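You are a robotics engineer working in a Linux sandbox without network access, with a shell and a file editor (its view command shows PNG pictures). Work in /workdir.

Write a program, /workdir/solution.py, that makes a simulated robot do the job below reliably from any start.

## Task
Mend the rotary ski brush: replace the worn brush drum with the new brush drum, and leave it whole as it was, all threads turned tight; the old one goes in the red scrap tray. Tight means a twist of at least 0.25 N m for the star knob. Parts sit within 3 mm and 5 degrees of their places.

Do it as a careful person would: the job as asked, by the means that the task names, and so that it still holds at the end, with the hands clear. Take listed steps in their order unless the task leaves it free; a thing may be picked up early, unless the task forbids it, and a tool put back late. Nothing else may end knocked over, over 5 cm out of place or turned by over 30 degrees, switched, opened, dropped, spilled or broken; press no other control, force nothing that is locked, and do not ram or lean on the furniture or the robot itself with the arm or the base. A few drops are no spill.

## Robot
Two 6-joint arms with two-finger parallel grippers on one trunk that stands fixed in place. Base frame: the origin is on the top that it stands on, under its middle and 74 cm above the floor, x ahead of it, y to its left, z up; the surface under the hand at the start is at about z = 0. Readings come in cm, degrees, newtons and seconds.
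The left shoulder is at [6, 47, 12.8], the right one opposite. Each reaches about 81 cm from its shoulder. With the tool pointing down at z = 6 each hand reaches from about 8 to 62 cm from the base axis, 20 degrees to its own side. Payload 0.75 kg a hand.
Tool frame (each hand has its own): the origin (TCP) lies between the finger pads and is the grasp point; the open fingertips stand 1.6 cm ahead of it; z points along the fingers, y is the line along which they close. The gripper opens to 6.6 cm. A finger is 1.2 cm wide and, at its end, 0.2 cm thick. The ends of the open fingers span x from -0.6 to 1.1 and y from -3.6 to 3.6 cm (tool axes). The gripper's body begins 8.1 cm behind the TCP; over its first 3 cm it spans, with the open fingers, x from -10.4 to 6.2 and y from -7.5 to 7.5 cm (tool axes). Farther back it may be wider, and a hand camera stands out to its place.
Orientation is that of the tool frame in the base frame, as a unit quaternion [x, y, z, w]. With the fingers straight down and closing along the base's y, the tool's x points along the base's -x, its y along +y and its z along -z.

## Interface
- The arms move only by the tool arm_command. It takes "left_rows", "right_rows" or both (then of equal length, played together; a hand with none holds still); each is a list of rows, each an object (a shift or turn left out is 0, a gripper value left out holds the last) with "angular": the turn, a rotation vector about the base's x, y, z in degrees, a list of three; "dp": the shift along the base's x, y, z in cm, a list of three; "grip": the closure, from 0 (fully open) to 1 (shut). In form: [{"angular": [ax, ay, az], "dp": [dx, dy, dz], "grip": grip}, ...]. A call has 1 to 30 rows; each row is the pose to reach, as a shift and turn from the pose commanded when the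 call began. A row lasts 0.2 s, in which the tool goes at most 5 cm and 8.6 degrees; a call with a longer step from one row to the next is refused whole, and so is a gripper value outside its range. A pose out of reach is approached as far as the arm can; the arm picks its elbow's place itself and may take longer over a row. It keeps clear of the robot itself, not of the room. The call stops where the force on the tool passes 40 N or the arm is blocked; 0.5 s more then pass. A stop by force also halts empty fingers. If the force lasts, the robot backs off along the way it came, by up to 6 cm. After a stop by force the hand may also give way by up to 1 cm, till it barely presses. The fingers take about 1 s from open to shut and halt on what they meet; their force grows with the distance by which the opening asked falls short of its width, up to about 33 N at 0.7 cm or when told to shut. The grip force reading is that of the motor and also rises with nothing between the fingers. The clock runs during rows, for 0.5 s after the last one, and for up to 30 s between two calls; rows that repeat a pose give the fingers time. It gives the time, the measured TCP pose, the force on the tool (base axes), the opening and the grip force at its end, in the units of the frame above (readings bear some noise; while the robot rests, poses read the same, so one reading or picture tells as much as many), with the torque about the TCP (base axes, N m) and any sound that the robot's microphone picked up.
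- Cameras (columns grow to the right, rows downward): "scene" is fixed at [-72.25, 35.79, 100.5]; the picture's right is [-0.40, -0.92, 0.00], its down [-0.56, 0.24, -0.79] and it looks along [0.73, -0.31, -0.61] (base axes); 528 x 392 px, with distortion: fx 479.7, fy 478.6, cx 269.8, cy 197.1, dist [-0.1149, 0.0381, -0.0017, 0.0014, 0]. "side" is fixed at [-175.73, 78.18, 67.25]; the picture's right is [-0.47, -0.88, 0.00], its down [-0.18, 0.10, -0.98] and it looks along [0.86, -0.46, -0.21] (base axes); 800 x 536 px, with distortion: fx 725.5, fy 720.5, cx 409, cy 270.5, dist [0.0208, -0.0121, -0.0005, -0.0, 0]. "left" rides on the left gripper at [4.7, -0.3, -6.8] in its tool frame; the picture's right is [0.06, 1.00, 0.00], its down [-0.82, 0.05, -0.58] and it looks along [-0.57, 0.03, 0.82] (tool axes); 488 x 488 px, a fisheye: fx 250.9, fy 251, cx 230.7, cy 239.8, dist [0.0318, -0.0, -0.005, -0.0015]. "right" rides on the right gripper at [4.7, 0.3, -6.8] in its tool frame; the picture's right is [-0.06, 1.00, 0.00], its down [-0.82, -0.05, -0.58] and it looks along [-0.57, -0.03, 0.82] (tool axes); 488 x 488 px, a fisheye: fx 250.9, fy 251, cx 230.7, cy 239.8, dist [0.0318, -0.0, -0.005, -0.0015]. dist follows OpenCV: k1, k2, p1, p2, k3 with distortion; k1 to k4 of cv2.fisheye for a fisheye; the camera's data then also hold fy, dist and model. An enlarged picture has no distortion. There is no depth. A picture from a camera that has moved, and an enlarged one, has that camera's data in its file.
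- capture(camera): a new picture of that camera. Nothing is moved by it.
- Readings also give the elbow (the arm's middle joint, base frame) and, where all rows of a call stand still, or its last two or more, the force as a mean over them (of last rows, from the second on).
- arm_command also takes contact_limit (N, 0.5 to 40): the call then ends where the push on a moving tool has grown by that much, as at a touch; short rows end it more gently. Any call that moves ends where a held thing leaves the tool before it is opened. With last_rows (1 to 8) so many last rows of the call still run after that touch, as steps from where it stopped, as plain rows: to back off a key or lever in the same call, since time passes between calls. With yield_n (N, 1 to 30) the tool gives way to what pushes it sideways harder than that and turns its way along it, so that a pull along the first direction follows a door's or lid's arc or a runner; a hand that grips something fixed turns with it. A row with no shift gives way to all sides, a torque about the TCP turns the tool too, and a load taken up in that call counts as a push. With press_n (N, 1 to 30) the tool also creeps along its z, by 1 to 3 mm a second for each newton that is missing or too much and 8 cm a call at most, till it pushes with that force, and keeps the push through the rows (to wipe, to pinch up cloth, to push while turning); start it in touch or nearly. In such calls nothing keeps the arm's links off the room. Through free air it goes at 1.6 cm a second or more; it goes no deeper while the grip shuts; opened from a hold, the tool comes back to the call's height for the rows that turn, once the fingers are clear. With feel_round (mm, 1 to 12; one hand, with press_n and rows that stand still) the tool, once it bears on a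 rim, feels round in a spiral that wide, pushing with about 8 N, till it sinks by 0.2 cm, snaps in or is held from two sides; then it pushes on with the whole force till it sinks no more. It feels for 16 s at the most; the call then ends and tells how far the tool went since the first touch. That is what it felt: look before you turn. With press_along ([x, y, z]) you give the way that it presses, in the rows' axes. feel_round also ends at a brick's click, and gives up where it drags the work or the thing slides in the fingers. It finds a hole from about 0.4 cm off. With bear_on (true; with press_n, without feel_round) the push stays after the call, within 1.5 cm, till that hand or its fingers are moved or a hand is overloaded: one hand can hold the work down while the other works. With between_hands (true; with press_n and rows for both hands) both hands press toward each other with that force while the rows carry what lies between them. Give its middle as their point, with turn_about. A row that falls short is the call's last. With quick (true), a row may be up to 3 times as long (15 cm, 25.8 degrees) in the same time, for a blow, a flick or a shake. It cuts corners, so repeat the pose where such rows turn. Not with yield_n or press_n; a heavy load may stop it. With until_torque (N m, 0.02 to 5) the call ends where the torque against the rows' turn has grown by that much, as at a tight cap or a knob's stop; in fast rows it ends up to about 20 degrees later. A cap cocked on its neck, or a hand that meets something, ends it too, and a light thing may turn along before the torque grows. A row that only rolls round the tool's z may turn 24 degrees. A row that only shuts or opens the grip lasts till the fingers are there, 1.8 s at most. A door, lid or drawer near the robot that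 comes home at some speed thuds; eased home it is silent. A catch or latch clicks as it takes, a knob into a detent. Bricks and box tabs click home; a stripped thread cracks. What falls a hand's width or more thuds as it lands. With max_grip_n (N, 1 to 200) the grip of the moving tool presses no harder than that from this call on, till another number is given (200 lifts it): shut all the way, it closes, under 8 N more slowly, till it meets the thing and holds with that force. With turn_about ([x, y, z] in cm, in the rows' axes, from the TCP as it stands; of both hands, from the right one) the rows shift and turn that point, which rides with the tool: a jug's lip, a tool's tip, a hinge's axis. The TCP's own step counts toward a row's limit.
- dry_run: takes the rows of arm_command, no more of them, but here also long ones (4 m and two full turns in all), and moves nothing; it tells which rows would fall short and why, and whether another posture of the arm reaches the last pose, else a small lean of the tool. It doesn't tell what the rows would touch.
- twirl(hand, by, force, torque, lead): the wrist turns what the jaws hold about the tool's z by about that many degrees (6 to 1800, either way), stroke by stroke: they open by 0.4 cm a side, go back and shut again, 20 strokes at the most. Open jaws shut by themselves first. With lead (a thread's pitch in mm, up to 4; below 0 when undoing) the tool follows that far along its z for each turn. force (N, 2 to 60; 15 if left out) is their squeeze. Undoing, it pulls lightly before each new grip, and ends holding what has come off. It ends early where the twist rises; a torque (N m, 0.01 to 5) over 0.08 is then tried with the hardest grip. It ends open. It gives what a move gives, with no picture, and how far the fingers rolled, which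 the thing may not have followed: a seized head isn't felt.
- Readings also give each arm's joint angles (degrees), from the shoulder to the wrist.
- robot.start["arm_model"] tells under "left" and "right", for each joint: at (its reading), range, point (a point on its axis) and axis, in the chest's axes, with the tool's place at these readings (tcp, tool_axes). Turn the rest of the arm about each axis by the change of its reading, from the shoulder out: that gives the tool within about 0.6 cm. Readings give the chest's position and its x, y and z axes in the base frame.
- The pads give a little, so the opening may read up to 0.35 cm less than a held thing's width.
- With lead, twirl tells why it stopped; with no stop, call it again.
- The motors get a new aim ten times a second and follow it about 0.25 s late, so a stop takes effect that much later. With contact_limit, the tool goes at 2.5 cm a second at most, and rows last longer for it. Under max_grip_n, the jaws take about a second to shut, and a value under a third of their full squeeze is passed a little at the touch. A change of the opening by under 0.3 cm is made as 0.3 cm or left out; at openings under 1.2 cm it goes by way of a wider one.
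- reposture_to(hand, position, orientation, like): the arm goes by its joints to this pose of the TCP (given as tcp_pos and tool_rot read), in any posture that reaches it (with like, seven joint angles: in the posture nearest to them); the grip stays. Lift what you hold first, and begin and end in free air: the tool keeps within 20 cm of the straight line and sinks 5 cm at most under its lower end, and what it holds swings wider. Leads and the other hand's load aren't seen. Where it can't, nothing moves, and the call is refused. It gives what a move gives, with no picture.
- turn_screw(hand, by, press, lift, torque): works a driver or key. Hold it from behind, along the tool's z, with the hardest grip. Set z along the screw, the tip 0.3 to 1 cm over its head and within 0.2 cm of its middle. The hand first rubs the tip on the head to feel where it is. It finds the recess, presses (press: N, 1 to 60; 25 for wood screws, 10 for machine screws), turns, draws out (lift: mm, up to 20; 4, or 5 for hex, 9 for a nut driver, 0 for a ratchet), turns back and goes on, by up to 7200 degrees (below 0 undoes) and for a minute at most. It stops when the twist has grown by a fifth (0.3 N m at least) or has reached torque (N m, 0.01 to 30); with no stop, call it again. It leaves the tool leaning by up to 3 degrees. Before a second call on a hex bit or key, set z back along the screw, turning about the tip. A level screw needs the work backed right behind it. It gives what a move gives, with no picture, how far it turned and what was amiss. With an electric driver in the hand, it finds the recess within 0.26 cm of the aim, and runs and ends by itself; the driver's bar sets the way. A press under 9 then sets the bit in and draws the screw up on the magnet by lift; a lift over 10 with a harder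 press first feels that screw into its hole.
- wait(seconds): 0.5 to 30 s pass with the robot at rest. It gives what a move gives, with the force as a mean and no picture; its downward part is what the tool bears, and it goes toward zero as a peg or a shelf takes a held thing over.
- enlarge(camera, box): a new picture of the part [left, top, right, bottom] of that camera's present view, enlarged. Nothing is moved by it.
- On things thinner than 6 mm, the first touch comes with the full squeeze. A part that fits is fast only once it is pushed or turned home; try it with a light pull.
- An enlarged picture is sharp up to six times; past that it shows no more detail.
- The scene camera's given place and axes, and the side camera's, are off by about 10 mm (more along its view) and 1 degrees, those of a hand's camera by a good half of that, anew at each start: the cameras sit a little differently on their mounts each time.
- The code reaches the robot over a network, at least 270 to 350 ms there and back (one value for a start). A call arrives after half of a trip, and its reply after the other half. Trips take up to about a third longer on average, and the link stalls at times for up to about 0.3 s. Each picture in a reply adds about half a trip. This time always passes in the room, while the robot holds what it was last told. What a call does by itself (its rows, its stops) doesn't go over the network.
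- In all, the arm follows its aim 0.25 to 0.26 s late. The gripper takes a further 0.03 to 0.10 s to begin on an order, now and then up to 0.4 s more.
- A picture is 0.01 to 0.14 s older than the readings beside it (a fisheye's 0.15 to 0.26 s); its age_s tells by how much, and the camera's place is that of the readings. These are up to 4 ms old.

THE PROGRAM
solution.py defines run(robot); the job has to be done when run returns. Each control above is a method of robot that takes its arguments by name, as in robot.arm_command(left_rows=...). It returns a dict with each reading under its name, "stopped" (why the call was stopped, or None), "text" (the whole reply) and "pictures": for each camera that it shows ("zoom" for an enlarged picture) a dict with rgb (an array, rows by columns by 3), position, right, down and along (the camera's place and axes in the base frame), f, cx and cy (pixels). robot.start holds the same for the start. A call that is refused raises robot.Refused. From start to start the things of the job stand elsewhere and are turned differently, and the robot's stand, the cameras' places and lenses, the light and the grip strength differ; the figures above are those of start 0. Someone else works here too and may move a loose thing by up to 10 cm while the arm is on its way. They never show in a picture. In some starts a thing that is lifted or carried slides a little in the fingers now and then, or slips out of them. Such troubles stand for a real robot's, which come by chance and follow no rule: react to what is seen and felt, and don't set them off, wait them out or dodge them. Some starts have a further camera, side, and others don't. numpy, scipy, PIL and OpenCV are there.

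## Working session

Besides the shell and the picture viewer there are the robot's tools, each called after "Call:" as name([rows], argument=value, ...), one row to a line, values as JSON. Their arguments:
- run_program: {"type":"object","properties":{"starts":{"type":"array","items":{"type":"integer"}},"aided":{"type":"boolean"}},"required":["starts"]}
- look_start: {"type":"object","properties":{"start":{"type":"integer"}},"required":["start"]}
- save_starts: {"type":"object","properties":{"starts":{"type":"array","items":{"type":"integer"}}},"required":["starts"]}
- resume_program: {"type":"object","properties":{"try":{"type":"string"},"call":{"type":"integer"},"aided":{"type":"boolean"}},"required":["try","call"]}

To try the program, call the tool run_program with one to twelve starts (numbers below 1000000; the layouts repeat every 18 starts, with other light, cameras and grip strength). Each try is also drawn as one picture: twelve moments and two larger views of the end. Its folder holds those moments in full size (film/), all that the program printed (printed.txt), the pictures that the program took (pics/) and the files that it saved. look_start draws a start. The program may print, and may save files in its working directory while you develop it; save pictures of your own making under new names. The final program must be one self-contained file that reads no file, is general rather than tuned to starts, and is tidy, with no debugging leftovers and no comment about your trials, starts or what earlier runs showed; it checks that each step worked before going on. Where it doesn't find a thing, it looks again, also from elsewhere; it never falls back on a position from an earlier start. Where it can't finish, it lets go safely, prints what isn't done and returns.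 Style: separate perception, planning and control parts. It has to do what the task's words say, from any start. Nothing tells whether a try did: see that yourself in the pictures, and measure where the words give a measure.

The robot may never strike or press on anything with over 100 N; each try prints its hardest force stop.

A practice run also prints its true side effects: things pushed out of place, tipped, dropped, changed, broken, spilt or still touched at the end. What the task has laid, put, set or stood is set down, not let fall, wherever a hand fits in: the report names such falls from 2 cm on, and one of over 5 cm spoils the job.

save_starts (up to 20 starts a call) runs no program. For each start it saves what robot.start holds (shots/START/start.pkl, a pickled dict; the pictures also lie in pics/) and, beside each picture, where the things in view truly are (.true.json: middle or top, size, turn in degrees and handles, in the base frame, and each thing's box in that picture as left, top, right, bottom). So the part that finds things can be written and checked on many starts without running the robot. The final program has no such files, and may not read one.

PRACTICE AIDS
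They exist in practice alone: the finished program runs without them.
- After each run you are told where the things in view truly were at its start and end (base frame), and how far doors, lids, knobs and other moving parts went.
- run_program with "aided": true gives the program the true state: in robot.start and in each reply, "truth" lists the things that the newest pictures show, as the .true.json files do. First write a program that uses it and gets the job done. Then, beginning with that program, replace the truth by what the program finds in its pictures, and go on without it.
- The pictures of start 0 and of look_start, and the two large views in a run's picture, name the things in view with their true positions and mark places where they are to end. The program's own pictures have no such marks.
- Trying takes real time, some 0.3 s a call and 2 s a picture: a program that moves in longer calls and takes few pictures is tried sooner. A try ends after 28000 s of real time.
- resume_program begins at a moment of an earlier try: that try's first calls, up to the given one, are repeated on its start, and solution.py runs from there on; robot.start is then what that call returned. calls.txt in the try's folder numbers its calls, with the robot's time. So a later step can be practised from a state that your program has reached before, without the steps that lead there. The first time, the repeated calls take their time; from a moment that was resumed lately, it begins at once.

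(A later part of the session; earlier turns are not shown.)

```bash
cd /workdir; sed -n '160,210p' runs/030_start57/log.txt | cut -c1-250
```

```text
    [114 285.6] follow   0  p[  2.72 -16.18  14.8 ] az15 err[-0.01  0.02 -0.34] w3.56 F[-3.4, -8.0, -6.2] Tz-0.16 
    [115 286.6] follow   0  p[  2.71 -16.19  14.8 ] az15 err[-0.02  0.02  0.01] w3.56 F[1.0, 3.0, 5.3] Tz0.05 
    [115 286.6] rises  False p[  2.71 -16.19  14.8 ] az15 err[-0.02  0.02  0.01] w3.56 F[1.0, 3.0, 5.3] Tz0.05 
    [116 289.4] follow  5  p[  2.8  -16.27  14.76] az-45 err[ 0.08 -0.07 -0.06] w5.35 F[2.2, 4.9, 0.7] Tz0.14 
    [117 292.3] follow  0  p[  2.81 -16.13  14.86] az14 err[0.08 0.08 0.04] w3.56 F[-1.1, -8.3, 0.8] Tz-0.14 
  [117 292.3] turn -45 15  p[  2.81 -16.13  14.86] az14 err[0.08 0.08 0.04] w3.56 F[-1.1, -8.3, 0.8] Tz-0.14 star knob [3.5, -16.2, 14.3] y-46.0 t1 f13.1 stand [3.5, -16.3, 6.6] y-45.0 t0 f0.0
    [118 293.3] follow   0  p[  2.77 -16.14  14.99] az15 err[ 0.04  0.06 -0.22] w3.56 F[0.4, -3.0, -3.3] Tz-0.03 
    [119 294.4] follow   0  p[  2.79 -16.12  14.87] az15 err[0.06 0.08 0.01] w3.56 F[3.3, 4.0, 5.6] Tz0.09 
    [119 294.4] rises  False p[  2.79 -16.12  14.87] az15 err[0.06 0.08 0.01] w3.56 F[3.3, 4.0, 5.6] Tz0.09 
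    [120 297.2] follow  5  p[  2.7  -16.26  14.87] az-45 err[-0.02 -0.05  0.05] w5.35 F[2.1, 5.1, 0.3] Tz0.09 
    [121 300.2] follow  0  p[  2.75 -16.13  14.95] az14 err[0.02 0.08 0.13] w3.53 F[-1.1, -8.5, 3.8] Tz-0.16 
  [121 300.2] turn -45 15  p[  2.75 -16.13  14.95] az14 err[0.02 0.08 0.13] w3.53 F[-1.1, -8.5, 3.8] Tz-0.16 star knob [3.5, -16.2, 14.3] y14.0 t1 f13.1 stand [3.5, -16.3, 6.6] y-45.0 t0 f0.0
    [122 301.3] follow   0  p[  2.76 -16.13  15.  ] az15 err[ 0.03  0.08 -0.3 ] w3.53 F[-0.9, -3.4, -3.0] Tz-0.02 
    [123 302.4] follow   0  p[  2.74 -16.15  14.96] az15 err[0.01 0.05 0.02] w3.53 F[0.6, 1.7, 2.6] Tz0.01 
    [123 302.4] rises  False p[  2.74 -16.15  14.96] az15 err[0.01 0.05 0.02] w3.53 F[0.6, 1.7, 2.6] Tz0.01 
    [124 305.2] follow  5  p[  2.8  -16.21  14.81] az-45 err[ 0.08 -0.01 -0.01] w5.45 F[2.8, 5.2, -0.6] Tz0.14 
    [125 308.3] follow  0  p[  2.79 -16.09  14.86] az14 err[0.06 0.12 0.04] w3.56 F[-0.5, -7.5, 2.3] Tz-0.15 
  [125 308.3] turn -45 15  p[  2.79 -16.09  14.86] az14 err[0.06 0.12 0.04] w3.56 F[-0.5, -7.5, 2.3] Tz-0.15 star knob [3.5, -16.2, 14.3] y72.0 t1 f13.1 stand [3.5, -16.3, 6.6] y-45.0 t0 f0.0
    [126 309.4] follow   0  p[  2.81 -16.02  15.08] az15 err[ 0.08  0.19 -0.13] w3.56 F[0.1, -5.5, -1.7] Tz0.01 
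    [127 310.4] follow   0  p[  2.85 -15.91  15.41] az15 err[ 0.12  0.3  -0.35] w3.56 F[0.5, 1.5, -5.3] Tz0.01 
    [128 311.4] follow   0  p[  2.76 -16.1   14.95] az15 err[0.03 0.11 0.09] w3.56 F[1.3, -0.4, 2.5] Tz0.05 
    [128 311.4] rises  False p[  2.76 -16.1   14.95] az15 err[0.03 0.11 0.09] w3.56 F[1.3, -0.4, 2.5] Tz0.05 
    [129 314.3] follow  5  p[  2.67 -16.14  14.81] az-45 err[-0.05  0.06 -0.01] w5.35 F[2.1, 5.7, -0.7] Tz0.02 
   ** MOVED 130 arm_command star knob [3.5, -16.3, 14.3] -> [4.1, -16.2, 14.4] yaw 72.0 81.0 tilt 2
    [130 317.3] follow  0  p[  1.75 -16.59  14.94] az15 err[-0.98 -0.38  0.12] w3.23 F[-8.3, -13.0, 3.8] Tz-0.7 
!!!! MISHAP 130 317.3 the fingers missed the knob p[  1.75 -16.59  14.94] az15 err[-0.98 -0.38  0.12] w3.23 F[-8.3, -13.0, 3.8] Tz-0.7
[130 317.3] recover 
    [131 319.1] follow  5 1  p[  2.14 -16.26  18.64] az15 err[ 0.39  0.33 -0.36] w4.72 F[1.0, -0.2, -4.0] Tz0.04 
    [132 320.4] grip 7  p[  2.08 -16.27  18.76] az14 err[ 0.33  0.31 -0.24] w6.6 F[1.7, 1.6, -2.9] Tz0.06 
 [132 320.4] inspect stand
    [134 323.5] follow  7  p[  2.5  -16.46  30.05] az-20 err[-0.15 -0.28  0.05] w6.6 F[0.5, 0.7, -4.1] Tz0.09 
   sight#15 stand q0.96 [  2.99 -16.37   0.14] y-38.0 t0.0 d [ 0.34 -0.19  0.06] | stand [3.9, -16.5, 6.6] y-39.0 t0 f0.0 0.2s 
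[135 323.5] remove star knob
 [135 323.5] take_off 
 [135 323.5] reach 1
 [135 323.5] inspect stand
    [137 325.8] follow  7  p[  2.92 -16.51  30.07] az-20 err[-0.07 -0.14  0.07] w6.6 F[-1.8, -3.0, -3.0] Tz-0.16 
   sight#16 stand q0.96 [  2.96 -16.38   0.13] y-38.0 t0.0 d [-0.02 -0.01 -0.01] | stand [3.9, -16.5, 6.6] y-39.0 t0 f0.0 0.1s 
   sight#17 star knob q0.95 [  2.96 -16.37  13.24] y-38.9 t0.0 d [-0.    0.01  0.48] | star knob [3.9, -16.5, 14.3] y81.0 t0 f13.1 1.3s 
    [140 330.2] follow    p[  2.94 -16.47  17.85] az-39 err[-0.02 -0.1   0.03] w6.6 F[0.9, -0.1, 3.2] Tz0.0 
    [141 331.9] follow  5 1  p[  2.76 -16.56  14.88] az-39 err[-0.2  -0.19  0.06] w5.41 F[0.5, 0.1, 3.2] Tz0.02 
    [142 334.8] follow  0  p[  2.08 -16.81  14.8 ] az16 err[-0.88 -0.44 -0.02] w3.4 F[-6.8, -13.3, 2.5] Tz-0.27 
  [142 334.8] turn -39 15  p[  2.08 -16.81  14.8 ] az16 err[-0.88 -0.44 -0.02] w3.4 F[-6.8, -13.3, 2.5] Tz-0.27 star knob [4.3, -16.4, 14.3] y87.0 t1 f13.2 stand [4.2, -16.5, 6.7] y-33.0 t1 f0.0
    [143 335.8] follow   0  p[  2.07 -16.57  14.91] az17 err[-0.89 -0.19 -0.24] w3.27 F[-11.0, -4.8, -4.9] Tz0.09 
   ** MOVED 144 arm_command star knob [4.4, -16.1, 14.5] -> [5.4, -15.6, 14.5] yaw 82.0 81.0 tilt 2
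    [144 336.9] follow   0  p[  3.03 -16.04  14.89] az15 err[0.07 0.33 0.09] w3.23 F[1.1, 4.9, 0.0] Tz-0.01 
    [144 336.9] rises  False p[  3.03 -16.04  14.89] az15 err[0.07 0.33 0.09] w3.23 F[1.1, 4.9, 0.0] Tz-0.01 
   ** MOVED 145 arm_command star knob [5.4, -15.6, 14.5] -> [11.6, -12.9, 1.6] yaw 81.0 146.0 tilt 55
    [145 339.8] follow  5  p[  3.07 -16.34  14.71] az-44 err[ 0.12  0.04 -0.11] w5.45 F[1.8, 4.3, -0.5] Tz0.15 
   sight#18 star knob q0.19 [  3.49 -16.72  13.45] y27.0 t0.0 d [ 0.53 -0.35  0.33] | star knob [11.6, -12.9, 1.6] y146.0 t55 f-0.5 0.3s NONE
!!!! MISHAP 146 339.8 the knob is not seen on the shaft p[  3.07 -16.34  14.71] az-44 err[ 0.12  0.04 -0.11] w5.45 F[1.8, 4.3, -0.5] Tz0.15
```

```bash
cd /workdir; sed -n '168,242p' runs/030_start56/log.txt | cut -c1-250
```

```text
    [119 303.1] rises  False p[ 10.42 -16.47  14.85] az25 err[-0.01  0.01  0.  ] w3.55 F[2.3, 3.4, 2.2] Tz-0.03 
    [120 306.2] follow  5  p[ 10.53 -16.56  14.89] az-35 err[ 0.11 -0.08  0.07] w5.45 F[3.3, 4.7, -0.6] Tz0.12 
    [121 309.6] follow  0  p[ 10.49 -16.44  14.88] az24 err[0.07 0.04 0.06] w3.55 F[-1.6, -8.1, 2.7] Tz-0.13 
  [121 309.6] turn -35 25  p[ 10.49 -16.44  14.88] az24 err[0.07 0.04 0.06] w3.55 F[-1.6, -8.1, 2.7] Tz-0.13 star knob [10.6, -16.2, 14.3] y-36.0 t0 f13.1 stand [10.6, -16.3, 6.6] y-45.0 t0 f0.0
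    [122 310.7] follow   0  p[ 10.5  -16.43  14.9 ] az24 err[ 0.08  0.05 -0.34] w3.55 F[-0.8, -4.8, -3.6] Tz-0.02 
    [123 311.7] follow   0  p[ 10.5  -16.43  14.9 ] az24 err[0.08 0.05 0.01] w3.55 F[2.3, 0.0, 2.9] Tz-0.02 
    [123 311.7] rises  False p[ 10.5  -16.43  14.9 ] az24 err[0.08 0.05 0.01] w3.55 F[2.3, 0.0, 2.9] Tz-0.02 
    [124 315.0] follow  5  p[ 10.34 -16.42  14.83] az-35 err[-0.08  0.06  0.01] w5.45 F[3.1, 5.4, 1.0] Tz0.09 
    [125 318.3] follow  0  p[ 10.37 -16.49  14.84] az25 err[-0.05 -0.01  0.02] w3.55 F[-3.1, -8.1, 0.3] Tz-0.07 
  [125 318.3] turn -35 25  p[ 10.37 -16.49  14.84] az25 err[-0.05 -0.01  0.02] w3.55 F[-3.1, -8.1, 0.3] Tz-0.07 star knob [10.6, -16.2, 14.3] y23.0 t0 f13.1 stand [10.6, -16.3, 6.6] y-45.0 t0 f0.0
    [126 319.3] follow   0  p[ 10.4  -16.49  15.01] az25 err[-0.02 -0.01 -0.18] w3.55 F[-2.3, -5.4, -2.1] Tz-0.04 
    [127 320.4] follow   0  p[ 10.4  -16.41  15.36] az25 err[-0.02  0.07 -0.38] w3.55 F[-0.8, -0.4, -3.7] Tz0.05 
    [128 321.4] follow   0  p[ 10.41 -16.47  14.86] az25 err[-0.01  0.01  0.02] w3.55 F[1.1, 0.3, 7.6] Tz0.08 
    [128 321.4] rises  False p[ 10.41 -16.47  14.86] az25 err[-0.01  0.01  0.02] w3.55 F[1.1, 0.3, 7.6] Tz0.08 
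    [129 324.3] follow  5  p[ 10.45 -16.56  14.78] az-35 err[ 0.03 -0.08 -0.04] w5.45 F[2.7, 5.6, -0.4] Tz0.08 
   ** MOVED 130 arm_command clamp disc [10.7, -16.2, 10.4] -> [11.2, -15.9, 10.6] yaw -45.0 -42.0 tilt 3
   ** MOVED 130 arm_command star knob [10.6, -16.3, 14.3] -> [11.3, -15.8, 14.5] yaw 23.0 30.0 tilt 3
    [130 327.5] follow  0  p[  9.79 -16.72  15.03] az24 err[-0.63 -0.23  0.21] w3.24 F[-8.7, -13.4, 5.7] Tz-0.66 
!!!! MISHAP 130 327.5 the fingers missed the knob p[  9.79 -16.72  15.03] az24 err[-0.63 -0.23  0.21] w3.24 F[-8.7, -13.4, 5.7] Tz-0.66
[130 327.5] recover 
   ** MOVED 131 arm_command clamp disc [11.2, -15.9, 10.6] -> [10.8, -16.4, 10.4] yaw -42.0 -42.0 tilt 0
   ** MOVED 131 arm_command star knob [11.3, -15.8, 14.5] -> [10.8, -16.3, 14.3] yaw 30.0 30.0 tilt 0
    [131 329.2] follow  5 1  p[  9.64 -16.51  18.79] az24 err[-0.15  0.2  -0.21] w4.73 F[-0.3, 0.4, -3.3] Tz0.04 
    [132 330.6] grip 7  p[  9.67 -16.5   18.92] az24 err[-0.12  0.22 -0.08] w6.6 F[-1.2, -1.2, -3.9] Tz-0.06 
 [132 330.6] inspect stand
    [134 333.3] follow  7  p[ 10.49 -16.53  29.95] az0 err[ 0.09 -0.09 -0.05] w6.6 F[-0.6, -0.2, -4.2] Tz0.02 
   sight#15 stand q0.92 [ 10.64 -16.51   0.12] y-41.4 t0.0 d [ 0.24 -0.07  0.02] | stand [10.8, -16.3, 6.6] y-41.0 t0 f0.0 0.1s 
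[135 333.3] remove star knob
 [135 333.3] take_off 
 [135 333.3] reach 1
 [135 333.3] inspect stand
    [137 335.6] follow  7  p[ 10.49 -16.52  30.09] az0 err[-0.15 -0.01  0.09] w6.6 F[-3.1, -3.6, -4.4] Tz-0.11 
   sight#16 stand q0.91 [ 10.63 -16.49   0.12] y-41.4 t0.0 d [-0.01  0.01 -0.  ] | stand [10.8, -16.3, 6.6] y-41.0 t0 f0.0 0.1s 
   sight#17 star knob q0.95 [ 10.66 -16.48  13.26] y-30.7 t0.0 d [0.03 0.01 0.5 ] | star knob [10.8, -16.3, 14.3] y30.0 t0 f13.1 1.5s 
    [140 340.7] follow    p[ 10.57 -16.49  18.02] az-31 err[-0.09 -0.01  0.2 ] w6.6 F[0.8, 1.6, 2.4] Tz0.0 
    [141 342.4] follow  5 1  p[ 10.64 -16.48  14.87] az-31 err[-0.02  0.    0.05] w5.4 F[-1.2, 1.2, 3.2] Tz-0.03 
   ** MOVED 142 arm_command clamp disc [10.8, -16.4, 10.4] -> [11.6, -16.2, 10.5] yaw -42.0 -34.0 tilt 1
   ** MOVED 142 arm_command dust guard [11.6, -15.4, 7.8] -> [12.3, -15.2, 7.9] yaw -42.0 -35.0 tilt 1
   ** MOVED 142 arm_command star knob [10.8, -16.3, 14.3] -> [11.7, -16.0, 14.4] yaw 30.0 38.0 tilt 1
   ** MOVED 142 arm_command worn brush drum [10.8, -16.3, 6.3] -> [11.6, -16.2, 6.4] yaw -42.0 -34.0 tilt 1
   ** MOVED 142 arm_command brush stand [10.8, -16.3, 6.6] -> [11.6, -16.2, 6.7] yaw -41.0 -32.0 tilt 1
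    [142 345.4] follow  0  p[ 10.31 -16.96  14.9 ] az25 err[-0.35 -0.49  0.08] w3.41 F[-6.2, -14.6, 3.4] Tz-0.26 
  [142 345.4] turn -31 25  p[ 10.31 -16.96  14.9 ] az25 err[-0.35 -0.49  0.08] w3.41 F[-6.2, -14.6, 3.4] Tz-0.26 star knob [11.7, -16.0, 14.4] y38.0 t1 f13.2 stand [11.6, -16.2, 6.7] y-32.0 t1 f0.0
    [143 347.0] follow   0  p[ 10.3  -16.84  15.  ] az26 err[-0.36 -0.37 -0.25] w3.22 F[-6.1, -12.7, -3.7] Tz-0.02 
    [144 348.0] follow   0  p[ 10.31 -16.83  15.  ] az26 err[-0.35 -0.36  0.1 ] w3.22 F[-5.6, -11.5, 2.1] Tz0.01 
    [144 348.0] rises  False p[ 10.31 -16.83  15.  ] az26 err[-0.35 -0.36  0.1 ] w3.22 F[-5.6, -11.5, 2.1] Tz0.01 
   ** MOVED 145 arm_command star knob [11.8, -15.8, 14.5] -> [11.5, -16.3, 14.3] yaw 33.0 38.0 tilt 0
    [145 351.1] follow  5  p[ 10.59 -16.45  14.75] az-35 err[-0.07  0.03 -0.07] w5.42 F[3.6, 6.2, -0.1] Tz0.13 
   sight#18 star knob q0.97 [ 11.32 -16.52  13.06] y38.0 t0.0 d [ 0.66 -0.04 -0.06] | star knob [11.5, -16.3, 14.3] y38.0 t0 f13.1 0.4s 
    [147 353.2] follow   1  p[ 11.39 -16.57  14.73] az-23 err[ 0.07 -0.05 -0.09] w5.42 F[-3.9, -4.1, -1.1] Tz-0.11 
    [148 356.0] follow  0  p[ 10.8  -16.91  14.84] az25 err[-0.52 -0.39  0.02] w3.55 F[-7.7, -13.7, 1.9] Tz-0.35 
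  [148 356.0] turn -22 25  p[ 10.8  -16.91  14.84] az25 err[-0.52 -0.39  0.02] w3.55 F[-7.7, -13.7, 1.9] Tz-0.35 star knob [12.0, -16.1, 14.4] y44.0 t1 f13.2 stand [11.9, -16.2, 6.7] y-27.0 t1 f0.0
    [149 357.1] follow   0  p[ 10.86 -16.83  14.9 ] az26 err[-0.46 -0.32 -0.3 ] w3.55 F[-9.6, -12.9, -4.3] Tz-0.14 
    [150 358.1] follow   0  p[ 10.9  -16.78  14.92] az26 err[-0.42 -0.27  0.08] w3.55 F[-4.7, -5.4, 2.2] Tz-0.05 
    [150 358.1] rises  False p[ 10.9  -16.78  14.92] az26 err[-0.42 -0.27  0.08] w3.55 F[-4.7, -5.4, 2.2] Tz-0.05 
    [151 361.2] follow  5  p[ 11.36 -16.49  14.86] az-35 err[0.04 0.03 0.04] w5.45 F[3.5, 6.5, 0.5] Tz0.11 
    [152 364.3] follow  0  p[ 11.38 -16.64  14.87] az24 err[ 0.06 -0.12  0.05] w3.82 F[-3.1, -8.5, 2.2] Tz-0.12 
  [152 364.3] turn -35 25  p[ 11.38 -16.64  14.87] az24 err[ 0.06 -0.12  0.05] w3.82 F[-3.1, -8.5, 2.2] Tz-0.12 star knob [11.9, -16.3, 14.3] y122.0 t0 f13.1 stand [11.9, -16.3, 6.6] y-27.0 t0 f0.0
    [153 365.3] follow   0  p[ 11.37 -16.65  15.07] az25 err[ 0.05 -0.13 -0.15] w3.82 F[-2.7, -8.8, -0.4] Tz0.01 
    [154 366.4] follow   0  p[ 11.29 -16.41  15.5 ] az25 err[-0.03  0.11 -0.27] w3.82 F[0.6, -0.1, -4.0] Tz0.06 
    [154 366.4] rises  True p[ 11.29 -16.41  15.5 ] az25 err[-0.03  0.11 -0.27] w3.82 F[0.6, -0.1, -4.0] Tz0.06 
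    [155 367.5] follow   1  p[ 11.25 -16.49  16.93] az25 err[-0.07  0.03 -0.33] w3.82 F[-1.3, -0.8, -4.6] Tz0.05 | star knob [11.7, -16.1, 16.3] y123.0 t0 f15.2 
 [156 367.5] set_down 
    [157 376.8] follow    p[ 37.34 -46.04   4.94] az-84 err[ 0.22 -0.03  0.24] w3.79 F[1.1, -0.9, 2.6] Tz0.04 | star knob [37.9, -46.1, 4.5] y15.0 t2 f3.3 
 [157 376.8] measure_hold 
   sight#19 star knob q0.27 [ 37.46 -46.42   3.79] y-96.0 t0.2 d [ 0.24 -0.44  0.66] | star knob [37.9, -46.1, 4.4] y15.0 t2 f3.2 1.3s NONE
!!!! MISHAP 158 376.8 the star knob sits badly in the fingers p[ 37.34 -46.04   4.94] az-84 err[ 0.22 -0.03  0.24] w3.79 F[1.1, -0.9, 2.6] Tz0.04 | star knob [37.9, -46.1, 4.4] y15.0 t2 f3.2
[158 376.8] recover 
 [159 376.8] set_down 
    [160 382.5] follow    p[ 37.11 -45.99   4.59] az-84 err[-0.01  0.02 -0.11] w3.79 F[2.2, -0.6, 1.1] Tz0.06 | star knob [37.7, -46.0, 4.2] y15.0 t2 f3.0 
 [160 382.5] measure_hold 
   sight#20 star knob q0.29 [ 37.25 -46.34   3.49] y-96.9 t0.1 d [ 0.24 -0.44  0.58] | star knob [37.7, -46.0, 4.2] y15.0 t2 f2.9 1.5s NONE
!!!! MISHAP 161 382.5 the star knob sits badly in the fingers p[ 37.11 -45.99   4.59] az-84 err[-0.01  0.02 -0.11] w3.79 F[2.2, -0.6, 1.1] Tz0.06 | star knob [37.7, -46.0, 4.2] y15.0 t2 f2.9
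[161 382.5] recover 
 [162 382.5] set_down 
```

```bash
cd /workdir; cat > dev/t15.py <<'E'
import pickle, sys
log = pickle.load(open(f'/workdir/runs/{sys.argv[1]}/calls.pkl','rb'))
names = sys.argv[4:] or ['star knob','brush stand']
for n in range(int(sys.argv[2]), int(sys.argv[3])+1):
    name, kw, r = log[n-1]
    if 't' not in r: print(n, name); continue
    T = {t['name']: t for t in r.get('truth') or []}
    print(n, name, r['t'], r['right_tcp_pos'], r['right_grip_width'], r['right_wrist_force'], r['right_wrist_torque'], '|', ' | '.join(f"{T[k].get('centre')} y{T[k]['yaw']} t{T[k].get('tilt')} f{T[k].get('foot_top_z')}" for k in names if k in T))
E
python3 dev/t15.py 030_start57 121 131; python3 dev/t15.py 030_start56 121 131;  python3 dev/t15.py 030_start61 121 131; python3 dev/t15.py 030_start64 121 131
```

```text
121 arm_command 300.2 [3.48, -15.87, 14.22] 3.53 [-1.1, -8.5, 3.8] [-0.04, 0.14, -0.16] | [3.5, -16.2, 14.3] y14.0 t1 f[13.1, 15.5] | [3.5, -16.3, 6.6] y-45.0 t0 f[0.0, 13.2]
122 arm_command 301.3 [3.49, -15.86, 14.28] 3.53 [-0.9, -3.4, -3.0] [0.16, 0.02, -0.02] | [3.5, -16.2, 14.4] y14.0 t1 f[13.2, 15.6] | [3.5, -16.3, 6.6] y-45.0 t0 f[0.0, 13.2]
123 arm_command 302.4 [3.47, -15.89, 14.24] 3.53 [0.6, 1.7, 2.6] [-0.09, 0.0, 0.01] | [3.5, -16.2, 14.3] y14.0 t1 f[13.1, 15.5] | [3.5, -16.3, 6.6] y-45.0 t0 f[0.0, 13.2]
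124 arm_command 305.2 [3.63, -16.09, 14.34] 5.45 [2.8, 5.2, -0.6] [-0.03, -0.02, 0.14] | [3.5, -16.2, 14.3] y14.0 t0 f[13.1, 15.4] | [3.5, -16.3, 6.6] y-45.0 t0 f[0.0, 13.2]
125 arm_command 308.3 [3.52, -15.83, 14.14] 3.56 [-0.5, -7.5, 2.3] [0.04, 0.08, -0.15] | [3.5, -16.2, 14.3] y72.0 t1 f[13.1, 15.5] | [3.5, -16.3, 6.6] y-45.0 t0 f[0.0, 13.2]
126 arm_command 309.4 [3.54, -15.75, 14.36] 3.56 [0.1, -5.5, -1.7] [0.09, -0.05, 0.01] | [3.5, -16.1, 14.5] y72.0 t1 f[13.3, 15.7] | [3.5, -16.3, 6.6] y-45.0 t0 f[0.0, 13.2]
127 arm_command 310.4 [3.58, -15.63, 14.69] 3.56 [0.5, 1.5, -5.3] [0.1, -0.14, 0.01] | [3.6, -16.0, 14.9] y72.0 t1 f[13.7, 16.0] | [3.5, -16.3, 6.6] y-45.0 t0 f[0.0, 13.2]
128 arm_command 311.4 [3.49, -15.83, 14.23] 3.56 [1.3, -0.4, 2.5] [-0.16, -0.04, 0.05] | [3.5, -16.2, 14.4] y72.0 t1 f[13.2, 15.6] | [3.5, -16.3, 6.6] y-45.0 t0 f[0.0, 13.2]
129 arm_command 314.3 [3.5, -16.02, 14.34] 5.35 [2.1, 5.7, -0.7] [0.01, 0.04, 0.02] | [3.5, -16.3, 14.3] y72.0 t0 f[13.1, 15.4] | [3.5, -16.3, 6.6] y-45.0 t0 f[0.0, 13.2]
130 arm_command 317.3 [2.46, -16.32, 14.2] 3.23 [-8.3, -13.0, 3.8] [-0.19, -0.1, -0.7] | [4.1, -16.2, 14.4] y81.0 t2 f[13.2, 15.6] | [4.0, -16.3, 6.7] y-39.0 t2 f[0.0, 13.5]
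131 arm_command 319.1 [2.84, -15.92, 17.9] 4.72 [1.0, -0.2, -4.0] [0.1, -0.09, 0.04] | [3.9, -16.5, 14.3] y81.0 t0 f[13.1, 15.4] | [3.9, -16.5, 6.6] y-39.0 t0 f[0.0, 13.2]
121 arm_command 309.6 [10.24, -15.78, 14.92] 3.55 [-1.6, -8.1, 2.7] [0.0, 0.03, -0.13] | [10.6, -16.2, 14.3] y-36.0 t0 f[13.1, 15.5] | [10.6, -16.3, 6.6] y-45.0 t0 f[0.0, 13.2]
122 arm_command 310.7 [10.25, -15.77, 14.93] 3.55 [-0.8, -4.8, -3.6] [0.1, 0.0, -0.02] | [10.6, -16.2, 14.3] y-36.0 t0 f[13.1, 15.5] | [10.6, -16.3, 6.6] y-45.0 t0 f[0.0, 13.2]
123 arm_command 311.7 [10.25, -15.77, 14.93] 3.55 [2.3, 0.0, 2.9] [-0.13, 0.06, -0.02] | [10.6, -16.2, 14.3] y-36.0 t1 f[13.1, 15.5] | [10.6, -16.3, 6.6] y-45.0 t0 f[0.0, 13.2]
124 arm_command 315.0 [10.53, -15.8, 15.1] 5.45 [3.1, 5.4, 1.0] [-0.04, -0.08, 0.09] | [10.6, -16.2, 14.3] y-36.0 t0 f[13.1, 15.4] | [10.6, -16.3, 6.6] y-45.0 t0 f[0.0, 13.2]
125 arm_command 318.3 [10.12, -15.83, 14.87] 3.55 [-3.1, -8.1, 0.3] [-0.05, 0.01, -0.07] | [10.6, -16.2, 14.3] y23.0 t0 f[13.1, 15.5] | [10.6, -16.3, 6.6] y-45.0 t0 f[0.0, 13.2]
126 arm_command 319.3 [10.14, -15.83, 15.04] 3.55 [-2.3, -5.4, -2.1] [0.03, 0.03, -0.04] | [10.6, -16.2, 14.5] y24.0 t1 f[13.3, 15.6] | [10.6, -16.3, 6.6] y-45.0 t0 f[0.0, 13.2]
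127 arm_command 320.4 [10.14, -15.76, 15.39] 3.55 [-0.8, -0.4, -3.7] [0.14, -0.07, 0.05] | [10.7, -16.2, 14.8] y24.0 t1 f[13.6, 16.0] | [10.6, -16.3, 6.6] y-45.0 t0 f[0.0, 13.2]
128 arm_command 321.4 [10.16, -15.81, 14.89] 3.55 [1.1, 0.3, 7.6] [-0.2, -0.15, 0.08] | [10.6, -16.3, 14.3] y23.0 t0 f[13.1, 15.4] | [10.6, -16.3, 6.6] y-45.0 t0 f[0.0, 13.2]
129 arm_command 324.3 [10.63, -15.93, 15.04] 5.45 [2.7, 5.6, -0.4] [-0.01, -0.07, 0.08] | [10.6, -16.3, 14.3] y23.0 t0 f[13.1, 15.4] | [10.6, -16.3, 6.6] y-45.0 t0 f[0.0, 13.2]
130 arm_command 327.5 [9.53, -16.06, 15.06] 3.24 [-8.7, -13.4, 5.7] [0.0, -0.04, -0.66] | [11.3, -15.8, 14.5] y30.0 t3 f[13.2, 15.8] | [11.0, -16.1, 6.8] y-41.0 t3 f[0.0, 13.7]
131 arm_command 329.2 [9.36, -15.88, 18.85] 4.73 [-0.3, 0.4, -3.3] [0.08, -0.08, 0.04] | [10.8, -16.3, 14.3] y30.0 t0 f[13.1, 15.4] | [10.8, -16.3, 6.6] y-41.0 t0 f[0.0, 13.2]
121 enlarge
122 arm_command 304.1 [26.75, -24.7, 2.82] 3.55 [0.3, 0.2, 2.9] [-0.04, 0.11, 0.03] | [27.1, -24.4, 2.6] y-159.0 t0 f[1.4, 3.7] | [10.6, -16.3, 6.6] y-45.0 t0 f[0.0, 13.2]
123 arm_command 305.1 [26.72, -24.72, 2.33] 3.55 [0.7, 0.6, 3.2] [-0.12, 0.1, 0.03] | [27.0, -24.4, 2.1] y-158.0 t0 f[0.9, 3.2] | [10.6, -16.3, 6.6] y-45.0 t0 f[0.0, 13.2]
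124 arm_command 306.1 [26.7, -24.73, 1.89] 3.55 [0.8, 0.4, 2.5] [-0.13, 0.1, 0.06] | [27.0, -24.4, 1.6] y-158.0 t1 f[0.5, 2.8] | [10.6, -16.3, 6.6] y-45.0 t0 f[0.0, 13.2]
125 arm_command 307.1 [26.75, -24.72, 1.56] 3.55 [1.2, 1.7, 2.5] [-0.1, 0.1, -0.01] | [27.1, -24.4, 1.3] y-158.0 t0 f[0.1, 2.5] | [10.6, -16.3, 6.6] y-45.0 t0 f[0.0, 13.2]
126 arm_command 308.1 [26.77, -24.67, 1.41] 3.55 [-0.1, -0.2, 8.6] [-0.07, 0.01, -0.01] | [27.0, -24.3, 1.2] y-158.0 t0 f[0.0, 2.3] | [10.6, -16.3, 6.6] y-45.0 t0 f[0.0, 13.2]
127 arm_command 309.1 [26.76, -24.66, 1.39] 3.55 [-2.3, -2.9, 18.2] [-0.12, -0.11, -0.06] | [27.0, -24.3, 1.2] y-158.0 t0 f[0.0, 2.3] | [10.6, -16.3, 6.6] y-45.0 t0 f[0.0, 13.2]
128 arm_command 310.3 [26.76, -24.65, 1.39] 3.55 [5.3, 2.3, -0.7] [0.14, 0.06, 0.06] | [27.0, -24.3, 1.2] y-159.0 t0 f[0.0, 2.3] | [10.6, -16.3, 6.6] y-45.0 t0 f[0.0, 13.2]
129 arm_command 311.9 [26.87, -24.76, 5.64] 4.65 [-0.1, -0.3, -4.3] [0.09, -0.09, -0.01] | [27.0, -24.3, 1.2] y-159.0 t0 f[0.0, 2.3] | [10.6, -16.3, 6.6] y-45.0 t0 f[0.0, 13.2]
130 enlarge
131 dry_run
121 arm_command 303.0 [10.45, -16.06, 14.79] 3.56 [-0.3, -0.2, -4.6] [0.07, -0.1, 0.04] | [10.6, -16.3, 14.9] y-41.0 t1 f[13.7, 16.1] | [10.6, -16.3, 6.6] y-45.0 t0 f[0.0, 13.2]
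122 arm_command 304.0 [10.45, -16.03, 16.24] 3.56 [0.7, -0.5, -4.2] [0.09, -0.1, 0.03] | [10.6, -16.3, 16.3] y-40.0 t1 f[15.2, 17.5] | [10.6, -16.3, 6.6] y-45.0 t0 f[0.0, 13.2]
123 dry_run
124 arm_command 314.2 [36.71, -53.01, 4.14] 3.56 [1.3, -0.6, 2.4] [0.01, 0.11, 0.05] | [37.5, -52.7, 4.2] y-156.0 t0 f[3.0, 5.4]
125 enlarge
126 arm_command 316.9 [36.89, -52.82, 2.45] 3.56 [0.2, -0.6, 2.8] [0.02, 0.11, -0.01] | [37.7, -52.5, 2.5] y-155.0 t1 f[1.4, 3.7]
127 arm_command 318.0 [36.91, -52.82, 2.11] 3.56 [1.0, 0.0, 2.5] [0.03, 0.1, 0.04] | [37.8, -52.5, 2.2] y-155.0 t0 f[1.0, 3.3]
128 arm_command 319.3 [36.86, -52.89, 1.83] 3.56 [0.7, -0.5, 1.8] [0.08, 0.1, 0.01] | [37.7, -52.6, 1.9] y-155.0 t0 f[0.7, 3.1]
129 arm_command 320.4 [36.89, -52.92, 1.48] 3.56 [1.6, -0.3, 3.4] [0.04, 0.11, 0.06] | [37.8, -52.6, 1.5] y-155.0 t0 f[0.4, 2.7]
130 arm_command 321.4 [36.92, -52.93, 1.11] 3.56 [0.1, 0.2, 2.3] [0.01, 0.07, 0.02] | [37.8, -52.6, 1.2] y-155.0 t0 f[0.0, 2.3]
131 arm_command 322.5 [36.99, -52.9, 1.06] 3.56 [-2.5, 0.2, 12.0] [-0.04, 0.03, -0.06] | [37.9, -52.6, 1.2] y-155.0 t0 f[0.0, 2.3]
```

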